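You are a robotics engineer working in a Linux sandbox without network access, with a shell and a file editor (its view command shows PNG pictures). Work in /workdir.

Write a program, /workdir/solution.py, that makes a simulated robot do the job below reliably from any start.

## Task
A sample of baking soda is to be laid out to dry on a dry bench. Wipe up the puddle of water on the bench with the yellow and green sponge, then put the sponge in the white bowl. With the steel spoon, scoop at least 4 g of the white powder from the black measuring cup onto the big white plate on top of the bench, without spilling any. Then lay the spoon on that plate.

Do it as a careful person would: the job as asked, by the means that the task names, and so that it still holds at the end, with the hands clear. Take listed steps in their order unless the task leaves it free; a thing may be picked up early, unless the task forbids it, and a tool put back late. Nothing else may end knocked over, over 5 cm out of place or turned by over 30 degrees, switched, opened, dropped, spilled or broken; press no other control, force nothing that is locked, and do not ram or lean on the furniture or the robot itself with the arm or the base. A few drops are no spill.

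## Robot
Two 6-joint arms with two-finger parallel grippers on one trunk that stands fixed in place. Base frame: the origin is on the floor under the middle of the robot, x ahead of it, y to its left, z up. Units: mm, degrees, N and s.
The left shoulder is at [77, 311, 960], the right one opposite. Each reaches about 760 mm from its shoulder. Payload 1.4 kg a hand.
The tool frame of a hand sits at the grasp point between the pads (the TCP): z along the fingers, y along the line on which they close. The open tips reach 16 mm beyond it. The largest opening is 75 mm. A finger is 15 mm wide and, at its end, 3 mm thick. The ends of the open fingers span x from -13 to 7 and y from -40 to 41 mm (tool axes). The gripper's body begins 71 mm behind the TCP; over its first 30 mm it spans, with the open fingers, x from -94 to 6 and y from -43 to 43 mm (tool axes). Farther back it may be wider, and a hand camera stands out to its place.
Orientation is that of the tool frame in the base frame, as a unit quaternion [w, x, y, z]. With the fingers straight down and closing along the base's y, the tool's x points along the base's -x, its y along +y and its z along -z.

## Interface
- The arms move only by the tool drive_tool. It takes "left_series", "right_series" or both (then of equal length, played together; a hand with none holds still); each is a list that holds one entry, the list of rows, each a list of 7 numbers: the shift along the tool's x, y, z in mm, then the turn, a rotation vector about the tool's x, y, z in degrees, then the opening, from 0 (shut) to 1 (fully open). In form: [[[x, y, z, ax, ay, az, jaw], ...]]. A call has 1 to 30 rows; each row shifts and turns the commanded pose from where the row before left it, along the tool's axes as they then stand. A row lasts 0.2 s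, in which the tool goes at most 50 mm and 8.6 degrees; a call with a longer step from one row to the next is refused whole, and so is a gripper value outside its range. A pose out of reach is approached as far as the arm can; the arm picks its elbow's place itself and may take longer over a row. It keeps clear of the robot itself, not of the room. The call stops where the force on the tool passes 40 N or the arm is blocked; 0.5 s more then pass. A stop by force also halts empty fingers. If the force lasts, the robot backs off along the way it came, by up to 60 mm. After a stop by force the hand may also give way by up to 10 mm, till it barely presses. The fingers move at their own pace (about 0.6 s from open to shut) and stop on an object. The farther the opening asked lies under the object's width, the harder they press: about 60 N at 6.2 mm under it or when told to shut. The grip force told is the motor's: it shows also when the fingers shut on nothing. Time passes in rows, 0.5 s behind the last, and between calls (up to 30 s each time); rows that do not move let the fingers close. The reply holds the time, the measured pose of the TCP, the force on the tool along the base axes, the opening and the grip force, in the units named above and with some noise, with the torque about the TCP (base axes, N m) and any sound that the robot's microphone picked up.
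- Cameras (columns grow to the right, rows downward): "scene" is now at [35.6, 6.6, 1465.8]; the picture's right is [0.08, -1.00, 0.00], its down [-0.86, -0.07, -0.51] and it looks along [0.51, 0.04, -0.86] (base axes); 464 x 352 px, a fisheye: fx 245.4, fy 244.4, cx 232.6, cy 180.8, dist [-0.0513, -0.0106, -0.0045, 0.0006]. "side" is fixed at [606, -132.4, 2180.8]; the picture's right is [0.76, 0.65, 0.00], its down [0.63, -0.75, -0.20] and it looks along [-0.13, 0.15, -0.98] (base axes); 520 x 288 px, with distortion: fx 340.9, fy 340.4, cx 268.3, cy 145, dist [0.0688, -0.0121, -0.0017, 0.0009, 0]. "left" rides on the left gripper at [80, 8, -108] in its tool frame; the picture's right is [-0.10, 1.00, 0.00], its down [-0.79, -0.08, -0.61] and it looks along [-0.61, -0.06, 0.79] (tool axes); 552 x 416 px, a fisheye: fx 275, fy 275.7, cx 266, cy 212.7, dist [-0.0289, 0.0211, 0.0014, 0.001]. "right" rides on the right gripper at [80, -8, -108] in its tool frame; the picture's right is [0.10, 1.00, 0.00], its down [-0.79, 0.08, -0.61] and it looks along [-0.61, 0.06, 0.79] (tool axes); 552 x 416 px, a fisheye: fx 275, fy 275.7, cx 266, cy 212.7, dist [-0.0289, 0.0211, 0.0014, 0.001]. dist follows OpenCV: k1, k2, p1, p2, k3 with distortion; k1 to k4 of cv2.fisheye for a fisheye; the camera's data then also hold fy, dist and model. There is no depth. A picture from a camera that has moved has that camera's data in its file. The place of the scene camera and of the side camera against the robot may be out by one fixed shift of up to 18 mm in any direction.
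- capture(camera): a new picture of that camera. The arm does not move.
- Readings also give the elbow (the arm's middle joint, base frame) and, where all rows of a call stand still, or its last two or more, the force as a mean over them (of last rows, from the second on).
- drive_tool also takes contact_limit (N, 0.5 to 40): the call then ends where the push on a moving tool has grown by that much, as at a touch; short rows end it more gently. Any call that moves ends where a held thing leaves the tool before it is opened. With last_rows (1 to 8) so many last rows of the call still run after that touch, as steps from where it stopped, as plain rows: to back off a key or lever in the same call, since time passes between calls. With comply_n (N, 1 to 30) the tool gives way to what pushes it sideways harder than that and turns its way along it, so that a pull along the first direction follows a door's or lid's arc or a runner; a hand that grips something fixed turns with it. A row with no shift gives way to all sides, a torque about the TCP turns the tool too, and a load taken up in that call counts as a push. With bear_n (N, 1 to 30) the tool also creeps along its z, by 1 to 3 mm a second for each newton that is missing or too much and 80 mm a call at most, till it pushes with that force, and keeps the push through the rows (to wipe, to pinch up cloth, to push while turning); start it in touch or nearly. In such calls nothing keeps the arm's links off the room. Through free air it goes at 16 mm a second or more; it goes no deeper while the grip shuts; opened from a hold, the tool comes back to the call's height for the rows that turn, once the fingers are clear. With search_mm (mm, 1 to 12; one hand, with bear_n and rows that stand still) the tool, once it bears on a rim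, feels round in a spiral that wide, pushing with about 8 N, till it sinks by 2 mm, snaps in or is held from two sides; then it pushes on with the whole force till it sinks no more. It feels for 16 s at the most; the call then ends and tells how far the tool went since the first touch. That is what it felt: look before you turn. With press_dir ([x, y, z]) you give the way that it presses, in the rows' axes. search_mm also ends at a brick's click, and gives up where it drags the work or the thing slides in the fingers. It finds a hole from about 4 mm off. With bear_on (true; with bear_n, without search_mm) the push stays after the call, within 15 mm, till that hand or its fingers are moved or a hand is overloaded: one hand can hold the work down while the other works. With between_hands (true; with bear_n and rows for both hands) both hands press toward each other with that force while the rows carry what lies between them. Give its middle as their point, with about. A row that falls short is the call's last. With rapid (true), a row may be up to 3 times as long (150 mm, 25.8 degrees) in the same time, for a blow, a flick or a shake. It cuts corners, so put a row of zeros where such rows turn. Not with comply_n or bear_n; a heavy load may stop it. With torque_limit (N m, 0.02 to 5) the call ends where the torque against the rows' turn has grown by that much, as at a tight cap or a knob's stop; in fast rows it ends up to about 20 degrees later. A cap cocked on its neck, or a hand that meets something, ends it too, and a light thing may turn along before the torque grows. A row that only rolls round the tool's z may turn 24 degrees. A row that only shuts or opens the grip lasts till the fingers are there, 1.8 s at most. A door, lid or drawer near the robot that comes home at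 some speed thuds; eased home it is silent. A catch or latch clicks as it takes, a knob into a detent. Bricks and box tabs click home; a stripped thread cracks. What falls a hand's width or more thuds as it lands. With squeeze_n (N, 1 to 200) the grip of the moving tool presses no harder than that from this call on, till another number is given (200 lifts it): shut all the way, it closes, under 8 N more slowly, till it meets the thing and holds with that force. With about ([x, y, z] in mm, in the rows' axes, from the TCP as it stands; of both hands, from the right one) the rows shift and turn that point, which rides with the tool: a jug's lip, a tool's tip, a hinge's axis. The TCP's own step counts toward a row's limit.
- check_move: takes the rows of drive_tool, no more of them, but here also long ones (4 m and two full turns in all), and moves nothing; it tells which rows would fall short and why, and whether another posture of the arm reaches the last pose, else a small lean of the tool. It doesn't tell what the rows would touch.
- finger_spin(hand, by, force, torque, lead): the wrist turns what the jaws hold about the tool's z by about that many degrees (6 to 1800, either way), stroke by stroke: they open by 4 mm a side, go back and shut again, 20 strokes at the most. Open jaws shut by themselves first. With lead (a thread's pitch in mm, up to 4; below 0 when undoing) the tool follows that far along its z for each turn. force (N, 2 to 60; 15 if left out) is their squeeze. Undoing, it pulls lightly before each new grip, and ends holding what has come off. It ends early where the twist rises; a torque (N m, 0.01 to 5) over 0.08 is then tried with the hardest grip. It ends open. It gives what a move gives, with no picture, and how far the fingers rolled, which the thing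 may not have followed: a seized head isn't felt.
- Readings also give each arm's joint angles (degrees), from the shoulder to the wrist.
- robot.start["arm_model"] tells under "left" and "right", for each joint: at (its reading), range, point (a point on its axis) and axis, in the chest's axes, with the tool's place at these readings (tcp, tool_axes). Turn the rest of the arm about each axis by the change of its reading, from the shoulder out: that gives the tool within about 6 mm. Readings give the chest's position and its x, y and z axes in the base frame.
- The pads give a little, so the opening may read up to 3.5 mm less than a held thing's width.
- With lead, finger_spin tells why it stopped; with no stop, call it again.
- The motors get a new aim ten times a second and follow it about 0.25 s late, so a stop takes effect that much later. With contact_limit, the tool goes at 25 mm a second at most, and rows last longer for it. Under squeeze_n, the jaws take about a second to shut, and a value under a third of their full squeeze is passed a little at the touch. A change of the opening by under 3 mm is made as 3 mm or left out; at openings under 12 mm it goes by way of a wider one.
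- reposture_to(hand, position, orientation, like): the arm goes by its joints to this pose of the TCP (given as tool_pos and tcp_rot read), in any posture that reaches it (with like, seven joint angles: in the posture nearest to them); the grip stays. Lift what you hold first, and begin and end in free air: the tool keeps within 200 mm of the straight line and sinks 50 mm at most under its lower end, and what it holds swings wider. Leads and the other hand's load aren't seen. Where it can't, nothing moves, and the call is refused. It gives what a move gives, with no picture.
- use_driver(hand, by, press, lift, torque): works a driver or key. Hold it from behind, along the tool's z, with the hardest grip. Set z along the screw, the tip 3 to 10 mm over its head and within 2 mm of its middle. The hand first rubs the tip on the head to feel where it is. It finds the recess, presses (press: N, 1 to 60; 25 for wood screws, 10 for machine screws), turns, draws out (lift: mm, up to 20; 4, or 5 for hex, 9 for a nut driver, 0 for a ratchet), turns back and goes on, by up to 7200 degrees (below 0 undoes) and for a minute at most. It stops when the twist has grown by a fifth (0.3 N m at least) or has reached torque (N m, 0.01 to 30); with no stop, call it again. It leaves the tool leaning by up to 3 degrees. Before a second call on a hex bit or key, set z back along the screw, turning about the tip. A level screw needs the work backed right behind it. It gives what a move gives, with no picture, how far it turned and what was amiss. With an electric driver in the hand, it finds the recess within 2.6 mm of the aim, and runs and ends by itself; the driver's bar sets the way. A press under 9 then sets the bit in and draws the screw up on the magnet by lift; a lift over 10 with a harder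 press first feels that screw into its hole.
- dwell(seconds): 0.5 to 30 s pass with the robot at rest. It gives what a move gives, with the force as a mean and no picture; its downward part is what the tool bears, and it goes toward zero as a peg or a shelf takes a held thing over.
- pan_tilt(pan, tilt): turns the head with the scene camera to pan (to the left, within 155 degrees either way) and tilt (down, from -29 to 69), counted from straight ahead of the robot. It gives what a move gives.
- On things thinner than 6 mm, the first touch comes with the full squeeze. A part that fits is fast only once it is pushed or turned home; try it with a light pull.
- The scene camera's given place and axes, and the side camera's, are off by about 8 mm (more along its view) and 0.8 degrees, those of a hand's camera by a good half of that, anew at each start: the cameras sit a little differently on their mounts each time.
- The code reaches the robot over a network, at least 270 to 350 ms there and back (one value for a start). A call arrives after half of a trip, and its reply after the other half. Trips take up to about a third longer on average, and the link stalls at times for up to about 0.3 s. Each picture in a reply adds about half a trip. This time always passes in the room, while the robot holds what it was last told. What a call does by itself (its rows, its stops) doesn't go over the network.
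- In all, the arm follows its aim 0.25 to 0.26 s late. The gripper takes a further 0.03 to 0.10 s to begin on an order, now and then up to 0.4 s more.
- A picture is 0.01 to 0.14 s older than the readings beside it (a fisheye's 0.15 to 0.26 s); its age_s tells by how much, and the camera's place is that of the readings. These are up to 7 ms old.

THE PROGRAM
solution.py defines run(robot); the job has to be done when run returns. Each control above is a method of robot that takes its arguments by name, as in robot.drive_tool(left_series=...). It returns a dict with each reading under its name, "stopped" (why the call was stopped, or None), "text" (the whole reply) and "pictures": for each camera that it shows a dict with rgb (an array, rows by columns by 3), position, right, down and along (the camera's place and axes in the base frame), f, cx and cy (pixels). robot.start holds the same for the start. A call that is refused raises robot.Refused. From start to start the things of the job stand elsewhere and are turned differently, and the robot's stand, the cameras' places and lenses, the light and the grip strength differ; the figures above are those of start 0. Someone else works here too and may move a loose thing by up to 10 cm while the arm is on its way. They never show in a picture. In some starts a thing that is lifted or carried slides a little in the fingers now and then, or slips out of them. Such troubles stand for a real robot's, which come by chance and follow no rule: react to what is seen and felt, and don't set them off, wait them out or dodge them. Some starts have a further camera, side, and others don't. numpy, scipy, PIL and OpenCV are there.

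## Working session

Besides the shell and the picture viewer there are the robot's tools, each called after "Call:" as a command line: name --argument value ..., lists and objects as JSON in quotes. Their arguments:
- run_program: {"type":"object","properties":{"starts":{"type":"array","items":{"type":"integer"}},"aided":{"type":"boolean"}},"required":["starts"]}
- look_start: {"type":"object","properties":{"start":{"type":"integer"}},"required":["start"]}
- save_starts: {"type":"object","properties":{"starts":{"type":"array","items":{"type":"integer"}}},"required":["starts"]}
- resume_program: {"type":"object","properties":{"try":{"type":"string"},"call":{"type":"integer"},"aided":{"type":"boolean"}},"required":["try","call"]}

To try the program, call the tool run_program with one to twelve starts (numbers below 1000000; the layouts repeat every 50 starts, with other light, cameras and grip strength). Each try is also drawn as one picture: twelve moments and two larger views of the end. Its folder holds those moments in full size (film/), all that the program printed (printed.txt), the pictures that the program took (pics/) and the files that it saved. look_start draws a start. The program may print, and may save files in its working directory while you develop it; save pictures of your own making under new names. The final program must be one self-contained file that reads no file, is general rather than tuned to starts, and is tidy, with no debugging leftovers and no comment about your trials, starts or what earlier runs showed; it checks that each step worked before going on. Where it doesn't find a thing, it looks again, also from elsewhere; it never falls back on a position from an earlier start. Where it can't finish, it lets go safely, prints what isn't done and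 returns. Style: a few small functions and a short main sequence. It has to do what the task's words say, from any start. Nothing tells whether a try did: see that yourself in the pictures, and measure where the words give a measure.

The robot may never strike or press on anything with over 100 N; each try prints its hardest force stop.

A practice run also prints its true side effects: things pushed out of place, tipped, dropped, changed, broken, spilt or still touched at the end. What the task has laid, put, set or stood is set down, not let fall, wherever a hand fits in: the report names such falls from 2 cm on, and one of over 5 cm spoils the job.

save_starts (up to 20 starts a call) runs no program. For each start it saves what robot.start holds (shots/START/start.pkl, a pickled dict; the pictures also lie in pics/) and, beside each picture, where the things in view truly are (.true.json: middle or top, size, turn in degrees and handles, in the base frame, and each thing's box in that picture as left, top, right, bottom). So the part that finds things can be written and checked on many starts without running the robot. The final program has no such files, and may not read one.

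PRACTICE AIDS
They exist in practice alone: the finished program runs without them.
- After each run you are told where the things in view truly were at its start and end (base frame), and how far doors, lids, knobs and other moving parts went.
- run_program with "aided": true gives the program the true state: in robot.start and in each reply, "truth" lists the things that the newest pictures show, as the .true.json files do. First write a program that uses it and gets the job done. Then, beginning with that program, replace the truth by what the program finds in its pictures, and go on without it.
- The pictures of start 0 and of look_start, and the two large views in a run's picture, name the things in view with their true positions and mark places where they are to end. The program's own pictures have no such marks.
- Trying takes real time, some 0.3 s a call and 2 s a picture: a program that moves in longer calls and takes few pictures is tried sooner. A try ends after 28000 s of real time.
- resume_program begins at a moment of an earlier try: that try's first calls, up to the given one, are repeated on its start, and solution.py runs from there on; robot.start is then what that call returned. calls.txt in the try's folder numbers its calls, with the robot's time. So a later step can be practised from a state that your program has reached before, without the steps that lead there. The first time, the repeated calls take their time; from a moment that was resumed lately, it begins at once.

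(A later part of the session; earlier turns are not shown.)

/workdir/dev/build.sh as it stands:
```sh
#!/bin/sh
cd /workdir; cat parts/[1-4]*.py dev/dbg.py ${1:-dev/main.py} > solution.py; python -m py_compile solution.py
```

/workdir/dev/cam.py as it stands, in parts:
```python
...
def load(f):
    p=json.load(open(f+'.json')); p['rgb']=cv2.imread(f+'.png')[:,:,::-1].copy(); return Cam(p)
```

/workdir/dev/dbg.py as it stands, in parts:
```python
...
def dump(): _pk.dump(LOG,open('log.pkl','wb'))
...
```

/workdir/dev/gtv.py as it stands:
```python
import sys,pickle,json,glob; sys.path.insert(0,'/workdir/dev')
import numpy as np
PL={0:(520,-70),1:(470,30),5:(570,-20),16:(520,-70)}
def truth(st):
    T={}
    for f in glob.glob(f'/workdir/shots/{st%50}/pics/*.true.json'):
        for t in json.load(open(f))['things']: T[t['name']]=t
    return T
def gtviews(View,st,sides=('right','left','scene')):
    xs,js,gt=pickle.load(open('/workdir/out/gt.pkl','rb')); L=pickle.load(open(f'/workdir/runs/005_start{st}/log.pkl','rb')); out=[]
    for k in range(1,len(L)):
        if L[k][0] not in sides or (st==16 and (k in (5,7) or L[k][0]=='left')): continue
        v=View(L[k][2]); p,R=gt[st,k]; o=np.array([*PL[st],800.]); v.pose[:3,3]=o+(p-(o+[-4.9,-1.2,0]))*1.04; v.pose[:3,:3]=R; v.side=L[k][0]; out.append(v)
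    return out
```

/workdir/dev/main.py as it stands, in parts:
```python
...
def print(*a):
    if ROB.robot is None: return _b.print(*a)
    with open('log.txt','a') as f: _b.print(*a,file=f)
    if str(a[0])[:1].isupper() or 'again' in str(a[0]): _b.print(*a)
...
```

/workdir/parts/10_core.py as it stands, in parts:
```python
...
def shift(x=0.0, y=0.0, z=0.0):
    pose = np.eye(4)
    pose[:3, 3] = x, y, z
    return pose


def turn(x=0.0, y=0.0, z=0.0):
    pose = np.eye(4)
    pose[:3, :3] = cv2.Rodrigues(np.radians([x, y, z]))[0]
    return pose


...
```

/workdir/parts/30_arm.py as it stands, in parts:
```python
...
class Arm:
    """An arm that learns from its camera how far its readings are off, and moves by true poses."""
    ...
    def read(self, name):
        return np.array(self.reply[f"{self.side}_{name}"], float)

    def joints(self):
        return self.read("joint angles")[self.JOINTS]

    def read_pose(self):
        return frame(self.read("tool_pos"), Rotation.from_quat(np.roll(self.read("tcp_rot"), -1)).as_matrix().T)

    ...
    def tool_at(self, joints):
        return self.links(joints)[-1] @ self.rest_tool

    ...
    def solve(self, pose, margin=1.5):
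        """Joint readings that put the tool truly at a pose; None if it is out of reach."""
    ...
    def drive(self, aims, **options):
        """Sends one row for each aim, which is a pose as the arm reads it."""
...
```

```bash
cd /workdir && cat > dev/lag.py <<'E'
exec(open('/workdir/dev/lib.py').read())
def lags(run,side):
    L=pickle.load(open(f'/workdir/runs/{run}/calls.pkl','rb'))
    class R: start=L[0][2]
    a=Arm(R,side); aim=a.read_pose(); t=0; out=[]
    for n,(name,k,r) in enumerate(L):
        if name=='drive_tool' and side+'_series' in k:
            rows=k[side+'_series'][0]
            for row in rows: aim=aim@shift(*row[:3])@turn(*row[3:6])
            a.reply=r; p=a.read_pose()
            out.append((n,len(rows),r['time_s']-t,p[:3,3]-aim[:3,3],a.joints(),a.solve(aim,0),a.read('force'),np.array(rows)[-3:,:3],r['stopped']))
            if r['stopped']: aim=p
        elif name=='capture':
            a.reply=r; p=a.read_pose(); out.append((n,0,r['time_s']-t,p[:3,3]-aim[:3,3],a.joints(),None,a.read('force'),None,None))
        t=r['time_s']
    return out
if __name__=='__main__':
    for n,nr,dt,lag,j,ja,f,last,st in lags(sys.argv[1],sys.argv[2]):
        if int(sys.argv[3])<=n<int(sys.argv[4]): print(n,nr,f'dt {dt:.1f} extra {dt-nr*.2:.1f}','lag',lag,'j',j,'dj',None if ja is None else j-ja,'F',f,st or '')
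E
python dev/lag.py 027_start112 left 7 50; python dev/lag.py 027_start104 right 78 90
```

```text
Traceback (most recent call last):
  File "/workdir/dev/lag.py", line 18, in <module>
    for n,nr,dt,lag,j,ja,f,last,st in lags(sys.argv[1],sys.argv[2]):
                                      ~~~~^^^^^^^^^^^^^^^^^^^^^^^^^
  File "/workdir/dev/lag.py", line 14, in lags
    a.reply=r; p=a.read_pose(); out.append((n,0,r['time_s']-t,p[:3,3]-aim[:3,3],a.joints(),None,a.read('force'),None,None))
                 ~~~~~~~~~~~^^
  File "/workdir/parts/30_arm.py", line 42, in read_pose
    return frame(self.read("tool_pos"), Rotation.from_quat(np.roll(self.read("tcp_rot"), -1)).as_matrix().T)
                 ~~~~~~~~~^^^^^^^^^^^^
  File "/workdir/parts/30_arm.py", line 36, in read
    return np.array(self.reply[f"{self.side}_{name}"], float)
                    ~~~~~~~~~~^^^^^^^^^^^^^^^^^^^^^^^
KeyError: 'left_tool_pos'
Traceback (most recent call last):
  File "/workdir/dev/lag.py", line 18, in <module>
    for n,nr,dt,lag,j,ja,f,last,st in lags(sys.argv[1],sys.argv[2]):
                                      ~~~~^^^^^^^^^^^^^^^^^^^^^^^^^
  File "/workdir/dev/lag.py", line 14, in lags
    a.reply=r; p=a.read_pose(); out.append((n,0,r['time_s']-t,p[:3,3]-aim[:3,3],a.joints(),None,a.read('force'),None,None))
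                 ~~~~~~~~~~~^^
  File "/workdir/parts/30_arm.py", line 42, in read_pose
    return frame(self.read("tool_pos"), Rotation.from_quat(np.roll(self.read("tcp_rot"), -1)).as_matrix().T)
                 ~~~~~~~~~^^^^^^^^^^^^
  File "/workdir/parts/30_arm.py", line 36, in read
    return np.array(self.reply[f"{self.side}_{name}"], float)
                    ~~~~~~~~~~^^^^^^^^^^^^^^^^^^^^^^^
KeyError: 'right_tool_pos'
```

```bash
cd /workdir && sed -i "/elif name=='capture':/,+1d" dev/lag.py && python dev/lag.py 027_start112 left 7 50; python dev/lag.py 027_start104 right 78 90
```

```text
Traceback (most recent call last):
  File "/workdir/dev/lag.py", line 16, in <module>
    for n,nr,dt,lag,j,ja,f,last,st in lags(sys.argv[1],sys.argv[2]):
                                      ~~~~^^^^^^^^^^^^^^^^^^^^^^^^^
  File "/workdir/dev/lag.py", line 13, in lags
    t=r['time_s']
      ~^^^^^^^^^^
KeyError: 'time_s'
Traceback (most recent call last):
  File "/workdir/dev/lag.py", line 16, in <module>
    for n,nr,dt,lag,j,ja,f,last,st in lags(sys.argv[1],sys.argv[2]):
                                      ~~~~^^^^^^^^^^^^^^^^^^^^^^^^^
  File "/workdir/dev/lag.py", line 13, in lags
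    t=r['time_s']
      ~^^^^^^^^^^
KeyError: 'time_s'
```

```bash
cd /workdir && sed -i "s/t=r\['time_s'\]$/t=r.get('time_s',t)/" dev/lag.py && python dev/lag.py 027_start112 left 7 50; python dev/lag.py 027_start104 right 78 90
```

```text
7 16 dt 5.9 extra 2.7 lag [-0.6  2.6  2.6] j [32.  34.4 49.6 71.3 88.2 -1.7] dj [-0.4 -0.2 -0.4  0.7 -0.3 -0.4] F [-6.7  3.8 -3.3] 
9 10 dt 3.8 extra 1.8 lag [-2.1 -0.6  7.2] j [ 8.8 57.2 31.4 61.2 88.9 -2.7] dj [ 0.1  0.2 -2.1  1.9 -0.   0.1] F [-6.   1.5  0.4] 
11 9 dt 3.4 extra 1.6 lag [-2.   3.4 -6.1] j [13.5 28.2 75.2 77.9 88.3 -2.2] dj [-0.4  0.3  1.2 -0.3  0.2 -0.2] F [ 2.1  0.2 -0.1] 
13 5 dt 2.9 extra 1.9 lag [0.  1.2 2.5] j [14.4 41.9 50.1 83.4 88.5 -2.5] dj [-0.3 -0.1 -0.6  0.5 -0.3  0.3] F [-12.2   3.6  -4.4] 
15 6 dt 2.9 extra 1.7 lag [ 0.4 -1.2 -4.5] j [-4.3 34.2 64.5 76.2 88.8 -2.4] dj [ 0.1  0.5  0.2 -0.3 -0.1  0.3] F [-3.3 -1.1 -2.6] 
17 4 dt 2.5 extra 1.7 lag [ 0.4 -1.1 -4.3] j [-4.3 34.2 64.5 76.3 88.8 -2.4] dj [ 0.1  0.5  0.2 -0.2 -0.1  0.3] F [ 1.  -0.5 -0.7] 
18 8 dt 2.5 extra 0.9 lag [1.8 2.  9.2] j [-1.  31.  90.6 36.8 98.7 17.5] dj [-0.4 -1.  -0.4  0.5 -0.5 -0.4] F [0.9 0.5 2.3] 
20 7 dt 3.2 extra 1.8 lag [1.8 1.3 6.1] j [-0.6 35.  96.8 26.9 99.1 17.7] dj [-0.2 -0.7 -0.3  0.4 -0.1  0.2] F [-1.1  0.6  1.6] 
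21 4 dt 3.3 extra 2.5 lag [3.  1.1 5.6] j [-0.6 35.  96.9 26.4 99.  17.5] dj [-0.2 -0.7 -0.2 -0.1 -0.2  0. ] F [-3.4  0.9  2.1] 
22 4 dt 1.7 extra 0.9 lag [3.1 1.1 5.7] j [-0.6 35.1 96.9 26.4 99.  17.5] dj [-0.2 -0.6 -0.2 -0.1 -0.2  0. ] F [-2.1  0.8  1.4] 
23 7 dt 2.2 extra 0.8 lag [-3.4 -0.  -8.9] j [-0.8 31.3 91.5 36.1 99.  17.5] dj [ 0.   1.   0.3 -0.1  0.1  0.4] F [-1.  -0.3 -2.8] 
24 10 dt 2.9 extra 0.9 lag [1.3 1.7 5.2] j [  5.5  18.4 117.3  21.1  91.3   2.9] dj [-0.2 -0.7 -0.2  0.5  0.1  0.1] F [-0.3  0.1  2.5] 
25 30 dt 7.0 extra 1.0 lag [4.2 5.4 6.6] j [ 12.4  25.9 112.   18.4  96.1   9.3] dj [-0.5 -0.9  0.  -0.2  0.6 -0.7] F [0.2 1.7 1.4] 
26 20 dt 4.8 extra 0.8 lag [ 5.8 -5.2  2.1] j [  5.6  21.4 119.1  14.7  90.9   3.4] dj [ 0.4  0.2 -0.7 -0.4 -0.5  0.5] F [ 3.4 -2.8  0. ] 
27 5 dt 1.9 extra 0.9 lag [-3.2 -0.6 -5.6] j [  5.1  18.4 116.3  22.8  92.1   2.8] dj [-0.1  0.7  0.1  0.3 -0.3 -0.1] F [-2.  -0.1 -2.9] 
28 9 dt 2.7 extra 0.9 lag [-1.   0.1  2.8] j [ -9.   41.5  59.3  79.4  86.7 -25.5] dj [ 0.  -0.6  0.2  0.   0.1  0.2] F [-10.9  -3.1  -3.3] 
30 13 dt 4.3 extra 1.7 lag [ -3.8   4.6 -16.8] j [ 9.4 70.9 23.7 34.5 89.  -2.4] dj [-0.3  2.1 -2.   2.4 -0.2 -0.3] F [11.1 -1.2 -1. ] 
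32 9 dt 3.6 extra 1.8 lag [ -4.8  -0.1 -12.3] j [ -9.7  69.8  18.8  60.3  76.6 -17.2] dj [-0.   1.8 -1.6  1.8  0.3  0.2] F [ 7.8  0.3 -1.4] 
37 5 dt 2.5 extra 1.5 lag [ 2.7 -1.2 16. ] j [-10.3  58.2  32.1  59.1  77.4 -18.3] dj [ 0.  -2.3  1.4 -1.3 -0.5  0.2] F [-15.   -4.1  -3.3] 
42 3 dt 2.1 extra 1.5 lag [2.9 0.4 5.8] j [-10.8  55.   38.7  55.   77.5 -18.7] dj [ 0.1 -1.2  1.5 -1.8  0.1  0.3] F [-13.3  -2.9  -3.6] 
44 12 dt 4.2 extra 1.8 lag [ 4.   0.3 -2.1] j [-24.8  18.5  87.6  77.4  88.2 -32.6] dj [-0.   0.7 -0.7 -0.3 -0.5  0.1] F [4.3 0.6 1.7] 
46 7 dt 3.1 extra 1.7 lag [-1.4  3.5  7.2] j [-19.6  47.6  41.   86.3  84.6 -24.3] dj [-0.5  0.1 -1.9  1.5  0.1 -0.3] F [-0.2 -0.3  1.6] 
48 10 dt 3.7 extra 1.7 lag [ 2.   1.8 -3. ] j [ 10.7  34.2  65.7  85.   88.8 -27.9] dj [-0.5  0.8 -0.6  0.1 -0.4 -0.1] F [10.8 -2.4  2.7] 
78 26 dt 7.1 extra 1.9 lag [ 1.2 -1.5  2.1] j [12.8 60.3 50.2 72.4 50.7 78.5] dj [-0.1 -1.1  1.5 -1.2  0.3  0.5] F [-5.8 -0.3 -0.6] 
80 30 dt 8.8 extra 2.8 lag [18.  10.  -3.5] j [29.  60.5 29.9 75.5 98.4 98.4] dj [-0.1  1.  -0.1 -5.1 -0.2 -0.4] F [ 9.9  5.3 -0.5] 
81 28 dt 6.4 extra 0.8 lag [-2.   0.1 -4.5] j [ 50.   58.4  34.3  78.4 141.1 100.9] dj [-0.1 -0.1  0.7 -0.  -0.9  0.2] F [-3.3 -5.7 -2. ] 
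82 30 dt 6.8 extra 0.8 lag [-1.9  0.6 -5.5] j [11.4 59.3 54.2 71.2 50.7 77.7] dj [ 0.3  0.2  0.4 -0.3  0.9  0.3] F [ 4.5  0.3 -0.9] 
83 5 dt 2.1 extra 1.1 lag [-0.4  0.1 -5.6] j [17.  48.7 64.9 73.4 59.6 69. ] dj [ 0.1  0.7  0.1 -0.1 -0.   0.4] F [10.7  1.9 -0.4] 
85 4 dt 3.4 extra 2.6 lag [2.8 1.  0.2] j [22.5 58.3 43.1 77.7 67.3 76.5] dj [ 0.  -0.6  0.9 -1.5  0.  -0.4] F [-12.3  -4.7  -3.2] 
87 11 dt 4.2 extra 2.0 lag [-1.6  0.8  2.8] j [22.4 62.5 49.3 69.6 66.4 77.4] dj [ 0.1 -0.1 -0.3  0.7 -0.4 -0.1] F [8.9 2.8 2. ] 
88 4 dt 1.8 extra 1.0 lag [-0.9  0.9  1.4] j [22.4 62.5 49.6 69.1 66.4 77.4] dj [ 0.1 -0.1  0.   0.2 -0.4 -0.1] F [5.6 1.1 0.9] 
89 7 dt 2.2 extra 0.8 lag [28.8 13.3  4.8] j [22.3 61.  34.8 75.1 66.3 77.3] dj [ 0.1 -0.8  0.5 -9.1  0.  -0.4] F [-15.7  -5.2  -5.3] 
```

```bash
cd /workdir && cat > solution.py <<'E'
import numpy as np
def run(robot):
    s=robot.start
    side='right' if s['right_finger_gap']<70 else 'left'
    def p(r): print(r['time_s'],r[side+'_joint angles'],r[side+'_tool_pos'],r[side+'_force'],r[side+'_wrist_torque'])
    p(s)
    for i in range(8): p(robot.dwell(seconds=0.5))
E
```

```text
(no output)
```

Call:
resume_program --try "027_start104" --call 89

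```text
start 104: the program ran to its end; ended at 245 s after 8 calls; force stops 0; side effects: none; picture: runs/028_start104/film.png
truly, at the start (base frame, mm): sponge middle [442.0, 296.0, 816.0]; used cereal bowl middle [620.0, 330.0, 834.0], turned 87.0 degrees; spoon middle [270.0, -73.0, 809.0], turned 106.0 degrees; measuring cup middle [459.0, -213.0, 828.0], turned -87.0 degrees; dinner plate middle [470.0, 30.0, 812.0], turned -90.0 degrees; left bench drawer middle [441.0, 232.0, 674.0], slid to 0.0 (shut 0.0, open 420.0)
truly, at the end (base frame, mm): sponge middle [621.0, 330.0, 840.0]; used cereal bowl middle [620.0, 330.0, 834.0], turned 87.0 degrees; spoon middle [459.0, -10.0, 822.0], turned 127.0 degrees; measuring cup middle [459.0, -213.0, 828.0], turned -87.0 degrees; dinner plate middle [470.0, 30.0, 812.0], turned -90.0 degrees; toothbrush middle [735.0, 150.0, 808.0], turned -85.0 degrees; left bench drawer middle [441.0, 232.0, 674.0], slid to 0.0 (shut 0.0, open 420.0); funnel middle [850.0, -90.0, 862.0], turned 0.0 degrees; spray bottle middle [880.0, 60.0, 935.0], turned -90.0 degrees; kitchen scale tare button middle [714.0, -355.0, 819.0], slid to -0.0 (shut 0.0, open 2.0); spray bottle trigger middle [880.0, 96.0, 1025.0], turned to -0.0 degrees (shut 0.0, open 20.0); kitchen scale middle [800.0, -300.0, 809.0], turned -90.0 degrees; vinegar bottle middle [870.0, 200.0, 916.0], turned -90.0 degrees; lid middle [870.0, 200.0, 1027.0], turned -90.0 degrees
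truly, parts that move: left bench drawer slides from 0 (shut) to 420 (open) mm: 0 at the start, 0 to 0 on the way, 0 at the end; right bench drawer slides from 0 (shut) to 420 (open) mm: 0 at the start, 0 to 0 on the way, 0 at the end; spray bottle trigger turns from 0 (shut) to 20 (open) degrees: -0 at the start, -0 to -0 on the way, -0 at the end; kitchen scale tare button slides from 0 (shut) to 2 (open) mm: -0 at the start, -0 to -0 on the way, -0 at the end
234.5 [22.3, 61.0, 0.0, 34.8, 75.1, 66.3, 77.3] [504.6, -2.9, 914.2] [-16.6, -5.3, -5.3] [0.44, -1.11, 0.02]
235.8 [22.3, 61.0, 0.0, 34.7, 75.1, 66.3, 77.3] [504.8, -2.7, 915.0] [-13.6, -4.3, -5.7] [0.43, -1.12, -0.03]
237.2 [22.3, 61.0, 0.0, 34.7, 75.1, 66.3, 77.3] [504.9, -2.6, 915.0] [-13.7, -4.7, -5.5] [0.43, -1.09, 0.02]
238.5 [22.3, 61.0, 0.0, 34.7, 75.1, 66.3, 77.3] [504.9, -2.6, 915.1] [-13.0, -4.3, -5.6] [0.43, -1.09, -0.02]
239.8 [22.3, 61.0, 0.0, 34.7, 75.1, 66.3, 77.3] [505.0, -2.6, 915.1] [-13.0, -4.1, -6.2] [0.41, -1.06, 0.02]
241.1 [22.3, 61.1, 0.0, 34.6, 75.1, 66.3, 77.3] [505.0, -2.5, 915.1] [-13.9, -4.1, -4.4] [0.49, -1.06, 0.0]
242.4 [22.3, 61.1, 0.0, 34.6, 75.1, 66.3, 77.3] [505.1, -2.5, 915.2] [-12.8, -3.7, -5.8] [0.43, -1.09, 0.01]
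243.7 [22.3, 61.1, 0.0, 34.6, 75.1, 66.3, 77.3] [505.1, -2.5, 915.2] [-13.3, -4.1, -4.7] [0.42, -1.1, 0.01]
245.1 [22.3, 61.1, 0.0, 34.6, 75.1, 66.3, 77.3] [505.2, -2.4, 915.2] [-12.9, -3.4, -4.7] [0.39, -1.08, -0.01]
```

Call:
resume_program --try "027_start112" --call 30

```text
start 112: the program ran to its end; ended at 77 s after 8 calls; force stops 0; side effects: sponge is still touched; picture: runs/029_start112/film.png
truly, at the start (base frame, mm): sponge middle [503.0, 320.0, 816.0]; used cereal bowl middle [720.0, 180.0, 834.0], turned -90.0 degrees; spoon middle [404.0, -118.0, 809.0], turned -90.0 degrees; measuring cup middle [577.0, -265.0, 828.0], turned -76.0 degrees; dinner plate middle [570.0, -20.0, 812.0], turned -90.0 degrees; cutlery basket middle [496.0, 796.0, 833.0], turned 0.0 degrees
truly, at the end (base frame, mm): sponge middle [713.0, 186.0, 922.0]; used cereal bowl middle [720.0, 180.0, 834.0], turned -90.0 degrees; spoon middle [404.0, -118.0, 809.0], turned -90.0 degrees; measuring cup middle [577.0, -265.0, 828.0], turned -76.0 degrees; dinner plate middle [570.0, -20.0, 812.0], turned -90.0 degrees; toothbrush middle [835.0, 100.0, 808.0], turned -85.0 degrees; vinegar bottle middle [970.0, 150.0, 916.0], turned -90.0 degrees; dishwasher salt lid middle [960.0, 280.0, 902.0], turned -90.0 degrees; lid middle [970.0, 150.0, 1027.0], turned -90.0 degrees; dishwasher salt tub middle [960.0, 280.0, 852.0], turned -90.0 degrees; left bench drawer middle [541.0, 182.0, 674.0], slid to 0.0 (shut 0.0, open 420.0); baking soda lid middle [900.0, 430.0, 895.0], turned -90.0 degrees; spray bottle trigger middle [980.0, 46.0, 1025.0], turned to -0.0 degrees (shut 0.0, open 20.0); baking soda tub middle [900.0, 430.0, 849.0], turned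 -90.0 degrees; spray bottle middle [980.0, 10.0, 935.0], turned -90.0 degrees; used mug middle [450.0, -668.0, 847.0], turned -90.0 degrees
truly, parts that move: left bench drawer slides from 0 (shut) to 420 (open) mm: 0 at the start, 0 to 0 on the way, 0 at the end; spray bottle trigger turns from 0 (shut) to 20 (open) degrees: -0 at the start, -0 to -0 on the way, -0 at the end
66.3 [9.4, 70.9, 0.0, 23.7, 34.5, 89.0, -2.4] [728.1, 188.6, 901.1] [11.7, -2.0, -0.7] [0.04, 0.1, -0.1]
67.7 [9.4, 69.1, 0.0, 23.6, 32.5, 88.9, -2.5] [736.0, 187.2, 928.1] [4.4, -1.1, 1.8] [-0.02, -0.03, -0.04]
69.0 [9.4, 69.1, 0.0, 24.1, 32.5, 88.9, -2.5] [734.8, 187.5, 924.1] [5.1, -0.5, 0.9] [0.01, -0.08, -0.02]
70.4 [9.4, 69.1, 0.0, 24.1, 32.5, 88.9, -2.5] [734.7, 187.5, 924.0] [4.4, 1.0, 0.7] [0.02, -0.08, -0.06]
71.7 [9.4, 69.1, 0.0, 24.1, 32.5, 88.9, -2.5] [734.6, 187.4, 923.8] [4.9, 0.5, 0.5] [-0.01, -0.06, 0.0]
73.1 [9.4, 69.1, 0.0, 24.1, 32.5, 88.9, -2.5] [734.6, 187.4, 923.6] [4.0, -0.8, 0.4] [-0.01, -0.03, -0.02]
74.4 [9.4, 69.1, 0.0, 24.2, 32.5, 88.9, -2.5] [734.6, 187.2, 923.4] [4.3, -1.4, 0.8] [0.0, -0.08, -0.04]
75.8 [9.4, 69.1, 0.0, 24.2, 32.5, 88.9, -2.4] [734.5, 187.1, 923.3] [4.0, -1.1, -0.1] [-0.01, -0.06, -0.05]
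77.1 [9.4, 69.1, 0.0, 24.2, 32.5, 88.9, -2.4] [734.5, 187.1, 923.1] [4.0, 0.2, 1.2] [0.01, -0.06, -0.04]
```

```bash
cd /workdir && ls runs/028_start104/film runs/028_start104/pics; python - <<'E'
import cv2,glob,numpy as np
im=cv2.imread('/workdir/runs/028_start104/film.png'); print(im.shape)
cv2.imwrite('/workdir/out/a.png',im[-400:])
E
```

```text
runs/028_start104/film:
00_0s.png
01_23s.png
02_36s.png
03_55s.png
04_72s.png
05_94s.png
06_109s.png
07_129s.png
08_149s.png
09_189s.png
10_214s.png
11_245s.png
(1000, 1280, 3)ls: cannot access 'runs/028_start104/pics': No such file or directory
```

View /workdir/out/a.png

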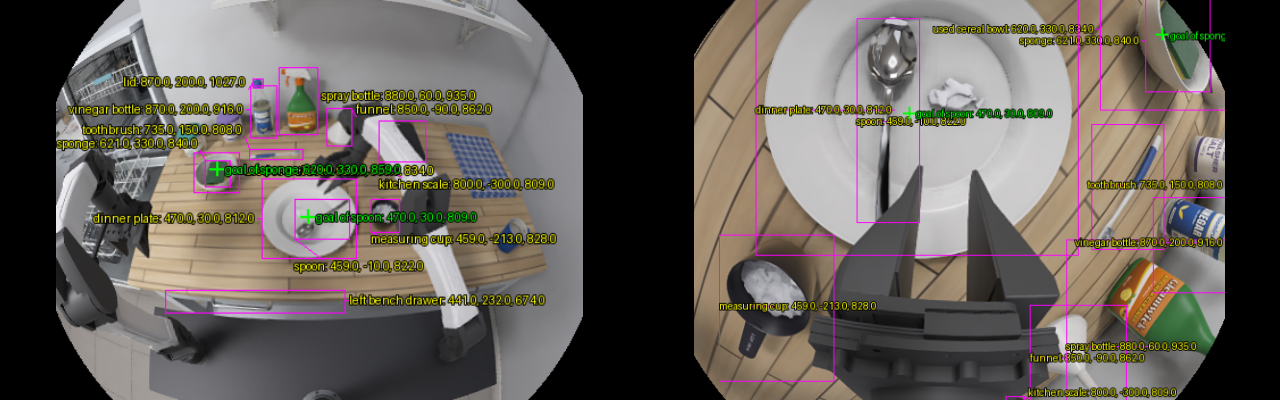

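```bash
cd /workdir && cat > dev/blk.py <<'E'
exec(open('/workdir/dev/lag.py').read().split("if __name__")[0])
rows=[]
for f in sorted(glob.glob('/workdir/runs/*/calls.pkl')):
    run=f.split('/')[-2]
    if run[:3]<sys.argv[1]: continue
    L=pickle.load(open(f,'rb'))
    for side in ('left','right'):
        try: out=lags(run,side)
        except Exception as e: print(run,e); continue
        for n,nr,dt,lag,j,ja,F,last,st in out:
            if ja is None: continue
            T=np.linalg.norm(L[n][2][side+'_wrist_torque'])
            rows.append((run,side,n,j,j-ja,T,F,np.linalg.norm(lag)))
pickle.dump(rows,open('/workdir/out/blk.pkl','wb'))
print(len(rows))
for r in rows:
    if r[5]>0.5 or abs(r[4][3:]).max()>2.5: print(r[0],r[1][0],r[2],r[3],r[4],round(r[5],2),r[6])
E
python dev/blk.py 013 | cut -c1-170
```

```text
1195
022_start73 r 8 [ 1.8 59.5 18.7 86.2 88.1 -0.6] [ 0.1  3.  -7.   3.2  0.1  0.2] 0.08 [1.6 0.7 0.2]
022_start89 r 44 [ 37.5  69.4  18.5  65.3 144.7  69.2] [-0.1  3.8 -7.5  4.9 -0.5  0.9] 0.07 [4.  1.9 0. ]
027_start104 r 80 [29.  60.5 29.9 75.5 98.4 98.4] [-0.1  1.  -0.1 -5.1 -0.2 -0.4] 0.53 [ 9.9  5.3 -0.5]
027_start104 r 89 [22.3 61.  34.8 75.1 66.3 77.3] [ 0.1 -0.8  0.5 -9.1  0.  -0.4] 1.19 [-15.7  -5.2  -5.3]
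027_start112 l 71 [ 9.6 76.  17.1 40.4 89.1 -2. ] [-0.5  4.2 -1.2  3.7 -0.5 -0.5] 0.07 [ 4.4 -0.6 -2. ]
027_start112 l 73 [ 9.6 63.9 23.3 35.6 89.3 -1.8] [ 0.  -4.6  6.3 -4.4  0.3 -0.1] 0.08 [ 0.2  1.1 -0.6]
027_start112 l 74 [-2.  31.4 65.7 69.2 88.3 -1.3] [ 0.4 -4.8  6.5 -5.2 -0.4  0.5] 0.05 [-4.9 -1.3 -4.3]
027_start112 l 81 [ 8.2 51.9 42.7 49.7 89.3 -1.8] [-0.3  0.4 -3.8  2.7  0.  -0.4] 0.07 [-4.5 -0.3  0.3]
027_start119 l 33 [17.7 55.6 30.8 65.1 91.6  1.9] [ 0.1 -2.7  4.6 -2.8  0.1  0.2] 0.04 [ 2.4 -0.7  1. ]
```

```bash
cd /workdir && python - <<'E'
import pickle,numpy as np
np.set_printoptions(precision=1,suppress=True,linewidth=170)
R=pickle.load(open('out/blk.pkl','rb'))
S=[r for r in R if r[3][3]-r[4][3]>74 and abs(r[3][5])>45]
S.sort(key=lambda r:r[3][5])
seen=set()
for r in S:
    k=tuple((r[3][3:]/4).round())
    if k in seen and r[5]<0.3: continue
    seen.add(k); print(r[0][-8:],r[1][0],r[2],r[3][2:],round(r[4][3],1),round(r[5],2))
E
```

```text
_start89 r 18 [ 61.2  81.2 104.3 -47.2] -0.7 0.09
_start50 r 64 [92.2 75.1 70.9 45.4] 0.1 0.11
start118 r 49 [78.2 75.9 71.3 47.4] 0.1 0.1
start117 r 56 [70.5 81.9 53.9 47.5] -0.8 0.09
start119 r 56 [92.5 75.7 68.3 48.4] -0.6 0.17
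start119 r 52 [95.1 77.6 65.2 50.7] -0.7 0.1
start117 r 55 [75.6 75.1 60.9 52.9] -0.8 0.12
_start57 r 26 [64.  82.4 53.8 53.4] -0.9 0.18
_start65 r 26 [65.5 84.9 55.7 54.5] 0.1 0.1
start117 r 51 [79.2 74.9 58.8 56.3] -0.8 0.11
_start89 r 19 [72.2 75.7 75.1 56.4] 0.1 0.09
start120 r 61 [54.1 82.7 47.  58. ] -0.4 0.12
start117 r 63 [69.1 77.9 57.6 58.4] -0.2 0.07
start120 r 60 [54.1 82.6 47.8 58.5] -0.2 0.17
start120 r 68 [54.2 82.9 62.2 58.6] -0.0 0.06
_start89 r 28 [36.5 86.9 69.7 59. ] 0.8 0.13
start120 r 64 [55.5 81.4 62.  59. ] -0.3 0.05
_start89 r 24 [40.4 84.8 69.9 59.5] -0.1 0.09
_start89 r 32 [37.8 85.9 70.  59.6] 0.1 0.12
start110 r 54 [83.1 75.1 63.3 61.7] -0.8 0.07
start111 r 49 [81.9 73.8 62.2 63.3] -0.6 0.09
_start52 r 26 [62.6 81.2 54.6 63.4] -0.8 0.08
start108 r 70 [69.  77.9 61.2 63.7] 0.3 0.04
start111 r 56 [62.2 78.8 52.8 66. ] -1.0 0.11
start117 r 65 [49.1 82.4 65.3 66.2] -0.1 0.09
start109 r 60 [60.7 78.9 64.7 66.4] -0.3 0.14
start103 r 60 [71.8 75.5 51.6 66.8] -0.7 0.12
start117 r 62 [57.6 76.1 49.1 66.9] -0.1 0.14
_start89 r 20 [73.5 75.1 71.9 67.3] 0.3 0.07
start114 r 65 [62.1 80.8 58.  67.7] -0.5 0.07
start114 r 57 [51.4 84.1 50.8 68.1] -1.1 0.14
start118 r 57 [59.6 77.3 54.8 68.4] -0.8 0.16
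_start57 r 23 [71.1 75.5 84.8 69.7] -0.1 0.07
start106 r 55 [57.5 78.6 72.4 69.9] -0.7 0.06
start119 r 65 [78.5 75.3 59.4 70. ] -0.1 0.14
_start50 r 72 [64.4 79.1 56.6 70.1] -0.1 0.1
start118 r 64 [52.9 80.9 61.6 70.3] -0.4 0.06
start103 r 67 [50.  84.7 57.7 70.5] -0.1 0.05
start109 r 59 [65.  74.2 71.6 70.5] -0.2 0.09
_start50 r 72 [65.5 77.9 56.6 70.6] -0.8 0.13
_start89 r 39 [54.1 76.1 63.9 71.5] -0.3 0.11
start108 r 69 [56.6 77.7 52.2 71.6] 0.2 0.11
_start52 r 34 [52.6 81.7 53.1 71.8] 0.2 0.1
start108 r 76 [47.6 83.8 68.5 72.4] 0.1 0.04
_start65 r 23 [74.1 76.8 86.4 72.6] -0.2 0.07
start106 r 51 [56.3 81.2 69.7 72.9] -0.1 0.11
_start65 r 21 [74.6 76.6 85.8 73. ] -0.0 0.07
start109 r 55 [69.1 73.7 70.9 74. ] -0.5 0.14
start111 r 51 [65.8 75.8 59.1 74.2] 0.3 0.11
start110 r 69 [61.5 77.6 56.8 75. ] -0.2 0.04
_start94 r 44 [53.1 78.5 69.6 75.8] 0.2 0.06
_start94 r 38 [56.1 76.2 69.6 76.2] -0.3 0.09
start114 r 64 [51.2 78.3 49.  76.7] -0.6 0.09
start109 r 68 [43.5 83.  70.2 76.8] -0.3 0.09
start104 r 89 [34.8 75.1 66.3 77.3] -9.1 1.19
_start73 r 29 [45.1 74.4 48.5 77.5] -0.6 0.17
start114 r 63 [50.  78.5 52.  78. ] -0.5 0.13
start119 r 67 [63.6 77.3 66.6 78. ] -0.5 0.08
_start52 r 41 [54.3 81.5 66.4 78.3] -0.2 0.06
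_start57 r 36 [39.9 81.8 63.9 78.6] -0.9 0.07
_start57 r 41 [35.  85.5 64.  78.7] 0.3 0.09
_start89 r 22 [46.7 82.1 99.1 78.7] 0.5 0.07
start119 r 58 [65.  75.4 50.8 78.7] 0.2 0.08
_start89 r 30 [46.5 81.8 99.2 78.9] -0.1 0.05
_start50 r 81 [49.2 80.3 55.  80.4] -0.2 0.11
start120 r 58 [39.4 83.7 91.8 80.8] 0.4 0.06
start114 r 67 [55.4 75.6 64.5 82.9] -0.5 0.05
start118 r 66 [42.3 79.5 68.9 84.1] -0.4 0.07
start114 r 60 [32.3 79.3 91.1 84.7] 0.1 0.04
start103 r 73 [37.5 85.3 65.2 84.8] 0.4 0.03
start106 r 53 [ 57.4  81.7 106.8  85.1] -0.5 0.03
_start94 r 33 [32.3 80.4 99.  85.2] 0.4 0.12
_start65 r 33 [39.5 78.9 50.2 86. ] -0.8 0.12
_start50 r 88 [41.2 84.9 68.9 86.2] -0.2 0.05
_start50 r 83 [52.6 78.6 68.8 86.2] -0.5 0.08
_start50 r 67 [62.8 80.2 89.8 86.6] -0.0 0.04
start108 r 59 [71.2 77.5 97.3 86.6] -0.0 0.05
start109 l 21 [ 42.7  76.7 116.1  87.2] -0.5 0.07
start109 r 57 [ 67.4  75.4 108.3  87.4] -0.3 0.09
_start73 r 38 [25.1 83.4 50.1 87.6] 0.5 0.11
start111 r 53 [59.5 81.4 95.8 87.7] -0.2 0.09
start117 r 59 [37.4 83.  94.8 87.9] -0.2 0.06
_start73 r 37 [26.2 81.1 56.5 88.9] 0.4 0.11
_start52 r 31 [ 49.3  74.7 141.5  89.1] -0.1 0.1
start118 r 54 [55.5 81.2 98.9 89.6] 0.4 0.07
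start120 r 59 [ 48.3  80.4 135.   90.2] 0.3 0.08
start111 r 62 [29.  79.4 59.  90.4] -0.3 0.11
_start94 r 34 [ 44.1  75.2 143.4  91. ] -0.1 0.13
_start57 r 31 [ 38.8  74.8 139.9  91.7] 0.3 0.1
start106 r 63 [41.3 77.9 61.1 91.7] -0.2 0.13
start117 r 60 [ 39.1  82.6 138.7  92.2] 0.8 0.07
_start57 r 30 [34.8 78.2 96.3 92.8] 0.2 0.09
_start50 r 76 [40.7 76.8 97.8 94. ] -0.0 0.04
start119 r 62 [ 52.   76.2 139.8  94.5] -0.0 0.09
_start52 r 24 [ 66.   80.1 110.4  94.6] 0.1 0.05
start106 r 62 [39.7 76.1 73.5 94.7] -0.6 0.11
start119 r 60 [50.7 78.3 94.4 94.7] -0.1 0.09
start109 r 66 [38.3 78.4 71.5 95.5] 0.8 0.16
_start89 r 37 [ 57.2  78.2 122.8  96.6] 0.7 0.05
start109 r 70 [38.3 80.5 78.3 96.6] 0.5 0.07
_start65 r 35 [47.  75.1 65.2 97. ] 0.2 0.06
_start73 r 46 [35.6 78.6 64.9 97.5] 0.7 0.04
_start50 r 70 [ 68.7  76.1 108.   97.6] 0.7 0.09
_start73 r 40 [39.7 76.1 64.8 98.4] 0.1 0.07
start104 r 80 [29.9 75.5 98.4 98.4] -5.1 0.53
start110 r 65 [ 30.7  81.3 140.1  98.8] -1.4 0.11
start111 r 66 [37.  78.5 66.  99.1] 0.1 0.07
start111 r 70 [37.4 78.6 66.4 99.1] -0.9 0.1
start118 r 60 [33.2 78.5 99.4 99.5] 0.6 0.11
_start89 r 47 [ 39.8  76.1  75.  100.1] 1.2 0.13
_start50 r 72 [ 66.1  79.2 112.9 100.2] 1.1 0.05
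start103 r 63 [ 38.3  76.9  94.6 100.4] -0.9 0.07
_start50 r 70 [ 67.1  77.9 113.2 100.6] 0.6 0.09
_start73 r 27 [ 41.3  81.3 104.7 101.9] -0.4 0.08
start106 r 66 [ 39.3  81.2  77.7 102.2] -0.7 0.09
start118 r 61 [ 33.6  79.4 144.3 102.5] 0.6 0.09
start106 r 70 [ 36.6  82.9  78.  102.7] -0.3 0.05
_start50 r 70 [ 61.1  84.8 117.  102.8] 0.3 0.04
start103 r 64 [ 36.8  78.4 140.3 102.8] 0.0 0.08
start110 r 64 [ 40.5  77.9  96.3 104. ] -1.1 0.05
start103 l 16 [ 66.9  74.9 118.5 104.6] 0.2 0.1
_start89 r 50 [ 42.8  78.5  80.1 115. ] 0.7 0.05
```

```bash
cd /workdir && cat > dev/errs.py <<'E'
exec(open('/workdir/dev/lib.py').read())
import io,contextlib
for run in sys.argv[1:]:
    ns={}; exec(compile(open(f'/workdir/runs/{run}/solution.py').read(),'x','exec'),ns)
    arms=[]; A=ns['Arm']; i0=A.__init__
    def init(s,*a): i0(s,*a); arms.append(s)
    A.__init__=init
    with contextlib.redirect_stdout(io.StringIO()):
        try: ns['run'](ns['Rec'](None,run,10**6))
        except Exception as e: pass
    pickle.dump(ns['LOG'],open(f'/workdir/out/views_{run}.pkl','wb'))
    for a in arms: print(run,a.side[0],a.errors,flush=True)
E
(python dev/errs.py 027_start104 027_start113 026_start103 027_start106 027_start108 027_start109 027_start110 > out/e1.txt &
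python dev/errs.py 027_start112 026_start111 027_start114 027_start117 027_start118 027_start119 027_start120 > out/e2.txt; wait); cat out/e1.txt out/e2.txt; python dev/lag.py 027_start104 right 40 80 | cut -c1-150
```

```text
027_start104 l [-0.5  0.7 -1.4  2.8 -1.2  2.9 -3.  12.1  2.4 -1.9  6.6 -0.3 -0.1 -0.2]
027_start104 r [ -0.7   0.5  -1.    5.7  -0.9  -3.6  -7.5 -15.6   1.3   3.3   4.6  -0.7   0.3   0.2]
027_start113 l [ -0.4  -0.6  -1.7   0.2  -0.1   1.8 -12.3 -10.6   2.2   1.5   5.1  -0.5   0.6  -0.2]
027_start113 r [ -0.1  -0.2  -0.3  -4.6   1.9   1.2  -2.  -29.2   1.6   1.7  -0.7  -0.2   0.    0.4]
026_start103 l [-0.3 -0.9 -0.2  1.2 -0.9 -0.1 -8.1 48.  -0.   2.6  0.4  0.1 -0.  -0.2]
026_start103 r [ 0.2 -0.1  0.1 -0.2  1.8 -2.9 -2.2  2.   4.5  2.4 -8.2 -0.3  0.5  0.3]
027_start106 l [ -0.4  -0.1  -0.6   0.   -1.3   4.8  -4.2  -0.9   4.3   1.4 -10.7  -0.1   0.2  -0.6]
027_start106 r [ 0.  -0.7  0.5 -1.1  0.8 -0.5 -4.2 -0.1 -2.9  1.9  1.4 -0.4 -0.4 -0.3]
027_start108 l [-0.3 -0.7 -0.5  2.2 -0.9 -1.7 -6.8 14.9 -5.3 -0.2  6.5 -0.8  0.7  0.4]
027_start108 r [-0.   0.3 -0.4  2.8  0.5  0.5 -6.4 21.5 -1.5  2.  -9.1  0.4  0.  -0.3]
027_start109 l [  0.5  -0.7   0.5   0.4   1.7  -2.7  -4.3 -46.6   0.    5.1   2.3  -0.   -0.2   0.1]
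027_start109 r [-0.3 -0.2 -0.3  1.7 -0.6 -2.6 -5.   1.3  2.7  0.1  3.8  0.5  0.3 -0.1]
027_start110 l [ 0.3  1.6 -2.1  3.5  0.7 -2.6 -4.7  8.3  0.4 -0.3  1.1 -0.   0.7  0.2]
027_start110 r [-0.2 -0.4  0.2 -1.7 -0.2  0.1 -2.9 -3.8  1.4  2.1 -7.  -0.2  0.3  0.2]
027_start112 l [  0.7   0.   -1.4  -3.4   1.4   2.1  -7.5 -24.4   0.8  -1.   -3.   -0.1   0.4   0.3]
027_start112 r [ -0.3   0.5   0.3  -4.6   1.3   3.2 -13.  -20.6  -0.3   0.    7.9  -0.1  -0.    0.1]
026_start111 l [ -0.2  -0.6  -0.4   3.2  -0.8  -2.7 -10.2   4.6  -0.9   4.5  -6.9  -0.4   0.2   0.1]
026_start111 r [ 0.3 -0.5 -0.3  0.7  1.3 -1.3 -6.4 -2.9 -6.9  2.4 -5.2 -0.4  0.  -0.3]
027_start114 l [-0.1  0.1 -0.6  5.2 -0.5  0.7 -8.9 21.4  1.1 -2.1 -1.7  0.3  0.5 -0.2]
027_start114 r [-0.6 -1.1  0.3  0.6 -1.8 -2.4 -8.2  6.7  0.6  4.6  5.7 -0.   0.4 -0.3]
027_start117 l [ 0.1 -0.4 -0.8  1.   0.6  5.4 -5.9  7.2 -2.   2.  -6.6 -0.2  0.4 -0. ]
027_start117 r [ 0.3 -0.3 -0.5 -0.   0.5  7.6 -5.5  8.  -1.9  0.2  3.5  0.1 -0.1 -0.4]
027_start118 l [-0.1 -0.4 -0.1  0.8 -0.3 -0.5 -4.4  3.1 -0.9 -0.2  4.7 -0.4  0.4 -0.1]
027_start118 r [-0.2 -0.6 -0.4  2.5 -0.5 -1.3 -9.  11.3 -3.3  0.6  3.7 -0.4  0.2 -0.1]
027_start119 l [-0.4 -0.4 -0.6  3.7 -1.8 -2.1 -8.3 20.5 -3.6 -3.8  3.4 -0.4  0.6  0.1]
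027_start119 r [ 0.5 -0.6 -0.7 -1.3  1.6 -4.3 -7.3  2.2  2.4 -0.3  2.3 -0.4 -0.5 -0.5]
027_start120 l [ 0.9 -0.2 -0.   0.6  2.8 -1.4 -2.5 10.5  3.1  0.   2.7 -0.2  0.1 -0.4]
027_start120 r [ 0.  -0.1 -0.5 -0.1  2.   3.8 -4.2  6.5  3.7  2.1 -9.4 -0.1 -0.1 -0.2]
44 17 dt 4.2 extra 0.8 lag [-1.7 -2.4  1.6] j [37.6 25.5 58.  66.8 91.   2.6] dj [-0.1 -1.   1.1 -0.3  0.2 -0.2] F [-6.9 -5.  -5.1] 
46 8 dt 3.2 extra 1.6 lag [-0.1  1.2  4.2] j [16.7 40.7 51.1 77.7 90.   2.5] dj [ 0.2 -0.9  0.6 -0.5  0.1 -0.1] F [0.1 0.7 1.7] 
48 11 dt 3.8 extra 1.6 lag [ 0.2  0.1 -3.7] j [56.8 32.1 67.1 75.5 90.7  3.6] dj [-0.1  0.4  0.1 -0.1  0.1  0.1] F [-1.7 -2.2 -0.6] 
50 4 dt 4.0 extra 3.2 lag [ 0.1  0.3 -3.5] j [56.8 32.1 67.1 75.5 90.6  3.6] dj [-0.1  0.4  0.1 -0.1 -0.   0.1] F [ 0.8  0.6 -0.2] 
51 27 dt 6.3 extra 0.9 lag [1.4 0.5 2.4] j [ 22.3   5.9 135.2  30.5  60.5  99.6] dj [ 0.2 -0.5 -0.4  0.3  0.5 -0.5] F [-0.1  0.2  2.9] 
53 7 dt 4.5 extra 3.1 lag [2.1 1.6 3.5] j [ 21.2  13.4 141.4  16.9  60.9 100.1] dj [-0.  -0.5 -0.1 -0.1 -0.3 -0.1] F [-2.5  0.8  2. ] 
54 4 dt 1.8 extra 1.0 lag [1.8 1.7 3.5] j [ 21.2  13.3 141.4  17.   60.9 100. ] dj [-0.  -0.6 -0.1 -0.  -0.3 -0.2] F [0.1 0.9 2.3] 
55 4 dt 1.7 extra 0.9 lag [1.8 1.7 3.5] j [ 21.2  13.3 141.4  17.   60.9 100. ] dj [-0.  -0.6 -0.1 -0.  -0.3 -0.2] F [-0.6  0.6  2.2] 
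56 6 dt 2.3 extra 1.1 lag [-1.  -1.8 -5.7] j [ 21.6   4.7 136.9  29.8  61.4 100. ] dj [-0.3  0.7  0.6 -0.7  0.1  0.3] F [-0.1  0.   0.3] stopped in ro
57 4 dt 1.8 extra 1.0 lag [ 0.1 -0.1 -0. ] j [ 21.6   4.7 136.9  29.8  61.4 100. ] dj [-0.1 -0.  -0.1  0.1 -0.  -0.2] F [-0.6 -0.4 -0.6] 
58 7 dt 2.3 extra 0.9 lag [-1.3 -0.6 -4. ] j [ 21.7  -2.8 127.8  46.7  61.4  99.9] dj [-0.2  0.8  0.2 -0.  -0.3 -0.5] F [-0.6 -1.  -1.9] 
59 26 dt 6.0 extra 0.8 lag [-1.2 -0.8  1.8] j [58.7 27.2 73.7 73.7 91.1  3.7] dj [ 0.  -0.8  0.6 -0.2 -0.1  0.3] F [-3.9 -8.7 -3.1] 
61 4 dt 3.8 extra 3.0 lag [-1.2 -0.4  1.9] j [58.7 27.2 73.7 73.6 91.1  3.6] dj [ 0.  -0.8  0.6 -0.3 -0.1  0.2] F [-1.6 -4.2 -0.8] 
62 27 dt 6.3 extra 0.9 lag [1.  0.3 2. ] j [ 21.2   5.2 136.4  30.   60.9 100. ] dj [ 0.2 -0.7 -0.  -0.1  0.4 -0.2] F [-4.1  0.7  1.4] 
64 3 dt 3.6 extra 3.0 lag [ 0.7  0.6 -2.6] j [ 19.7   4.8 136.8  30.8  60.7  98.3] dj [ 0.2  0.5  0.  -0.5  0.2  0.1] F [ 2.1  0.4 -1.3] 
66 6 dt 4.4 extra 3.2 lag [1.7 1.  3.2] j [ 20.1  14.  140.5  18.2  60.8  98.7] dj [-0.2 -0.2 -0.5  0.5 -0.5 -0.6] F [ 1.  -0.2  2.6] 
67 4 dt 1.8 extra 1.0 lag [1.4 0.9 2.3] j [ 20.2  13.9 140.8  17.8  61.   98.7] dj [-0.1 -0.3 -0.2  0.1 -0.3 -0.6] F [ 1.1 -0.6  2.3] 
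68 4 dt 1.6 extra 0.8 lag [1.4 0.9 2.3] j [ 20.2  13.9 140.8  17.8  61.   98.7] dj [-0.1 -0.3 -0.2  0.1 -0.3 -0.6] F [ 2.  -0.3  2.6] 
69 7 dt 2.2 extra 0.8 lag [-2.6 -0.3 -4.5] j [ 19.9   4.7 136.5  30.5  61.3  99.2] dj [ 0.1  0.5  0.4 -0.4  0.  -0.1] F [-1.5  0.  -2.2] 
70 8 dt 2.5 extra 0.9 lag [0.2 2.2 0.3] j [-1.5 28.3 96.  65.3 65.1 61.7] dj [ 0.4 -0.5  0.5 -0.7  0.1  0.1] F [-5.6  0.8 -1.6] 
72 7 dt 4.5 extra 3.1 lag [-1.4  0.2  0.1] j [-10.9  30.1  95.3  54.9  58.3  80.8] dj [ 0.2 -0.7  0.5 -0.3  0.8 -0.3] F [ 3.6 -1.   0.8] 
74 30 dt 8.8 extra 2.8 lag [-2.  -0.2 -0.2] j [ 1.5 23.  85.5 66.8 97.1 94.6] dj [-0.1 -0.6  0.9 -0.5 -0.3 -0.5] F [-3.9 -1.3 -2.5] 
75 30 dt 6.8 extra 0.8 lag [-0.7  0.9 -0.5] j [  6.8  22.4  95.9  59.7 101.1 112.5] dj [ 0.2  0.5 -0.6  0.6  0.1 -0.5] F [5.4 1.4 2.5] 
76 30 dt 6.9 extra 0.9 lag [-0.2 -0.9  0.5] j [-14.2  14.9 119.8  36.5  64.1 101.4] dj [ 0.2 -0.3 -0.4  0.6  1.   0.2] F [-1.   0.5  0.5] 
77 11 dt 3.0 extra 0.8 lag [-1.1 -0.5 -1. ] j [-19.7  18.6 122.9  31.8  50.1  95.7] dj [ 0.1 -0.1 -0.3  0.7  1.1 -0.2] F [-0.8  0.4  0.6] 
78 26 dt 7.1 extra 1.9 lag [ 1.2 -1.5  2.1] j [12.8 60.3 50.2 72.4 50.7 78.5] dj [-0.1 -1.1  1.5 -1.2  0.3  0.5] F [-5.8 -0.3 -0.6] 
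```

```bash
cd /workdir && cat > dev/x3.py <<'E'
def run(robot):
    old=_pk.load(open('/workdir/runs/027_start104/calls.pkl','rb'))[0][2]
    class R:
        start=old; drive_tool=staticmethod(robot.drive_tool)
    a=Arm(R,'right'); a.jaw=26/75
    a.reply=robot.start
    a.aim=a.tool_at(np.array([22.2,61.8,34.3,84.2,66.3,77.7]))
    import sys; sys.path.insert(0,'/workdir/dev')
    L=_pk.load(open('/workdir/runs/027_start104/calls.pkl','rb')); a.reply=old; aim=a.read_pose()
    for name,k,r in L[1:90]:
        if name=='drive_tool' and 'right_series' in k:
            for row in k['right_series'][0]: aim=aim@shift(*row[:3])@turn(*row[3:6])
            if r['stopped']: a.reply=r; aim=a.read_pose()
    a.aim=aim; a.reply=robot.start; cur=a.solve(aim,0)
    def go(j):
        nonlocal cur
        j=np.array(j,float); n=int(abs(j-cur).max()/2.5)+2
        a.drive([a.tool_at(x) for x in np.linspace(cur,j,n)[1:]]); cur=j
        return a.joints()
    for sh,el,j5,roll in ((55,34.3,66.3,77.7),(55,34.3,90,0),(45,50,66.3,77.7)):
        out=[]
        for w in (68,72,76,79,82,85):
            j=go([22.2,sh,el,w,j5,roll]); out.append(f"{w}:{j[3]}/{np.linalg.norm(a.read('wrist_torque')):.1f}")
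        print(sh,el,j5,roll,*out)
E
dev/build.sh dev/x3.py
```

```text
(no output)
```

Call:
resume_program --try "027_start104" --call 89

```text
start 104: the program ran to its end; ended at 272 s after 20 calls; force stops 0; side effects: none; picture: runs/030_start104/film.png
truly, at the start (base frame, mm): sponge middle [442.0, 296.0, 816.0]; used cereal bowl middle [620.0, 330.0, 834.0], turned 87.0 degrees; spoon middle [270.0, -73.0, 809.0], turned 106.0 degrees; measuring cup middle [459.0, -213.0, 828.0], turned -87.0 degrees; dinner plate middle [470.0, 30.0, 812.0], turned -90.0 degrees; left bench drawer middle [441.0, 232.0, 674.0], slid to 0.0 (shut 0.0, open 420.0)
truly, at the end (base frame, mm): sponge middle [621.0, 330.0, 840.0]; used cereal bowl middle [620.0, 330.0, 834.0], turned 87.0 degrees; spoon middle [459.0, -10.0, 822.0], turned 127.0 degrees; measuring cup middle [459.0, -213.0, 828.0], turned -87.0 degrees; dinner plate middle [470.0, 30.0, 812.0], turned -90.0 degrees; toothbrush middle [735.0, 150.0, 808.0], turned -85.0 degrees; left bench drawer middle [441.0, 232.0, 674.0], slid to 0.0 (shut 0.0, open 420.0); funnel middle [850.0, -90.0, 862.0], turned 0.0 degrees; spray bottle middle [880.0, 60.0, 935.0], turned -90.0 degrees
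truly, parts that move: left bench drawer slides from 0 (shut) to 420 (open) mm: 0 at the start, 0 to 0 on the way, 0 at the end; spray bottle trigger turns from 0 (shut) to 20 (open) degrees: -0 at the start, -0 to -0 on the way, -0 at the end; right bench drawer slides from 0 (shut) to 420 (open) mm: 0 at the start, 0 to 0 on the way, 0 at the end
55 34.3 66.3 77.7 68:68.0/0.1 72:71.7/0.1 76:75.6/0.1 79:75.9/0.4 82:76.7/0.5 85:76.4/1.0
55 34.3 90 0 68:67.8/0.1 72:71.3/0.1 76:75.5/0.1 79:76.6/0.2 82:77.1/0.5 85:77.4/0.8
45 50 66.3 77.7 68:68.0/0.2 72:71.4/0.1 76:75.2/0.1 79:78.3/0.0 82:80.5/0.1 85:80.7/0.5
```

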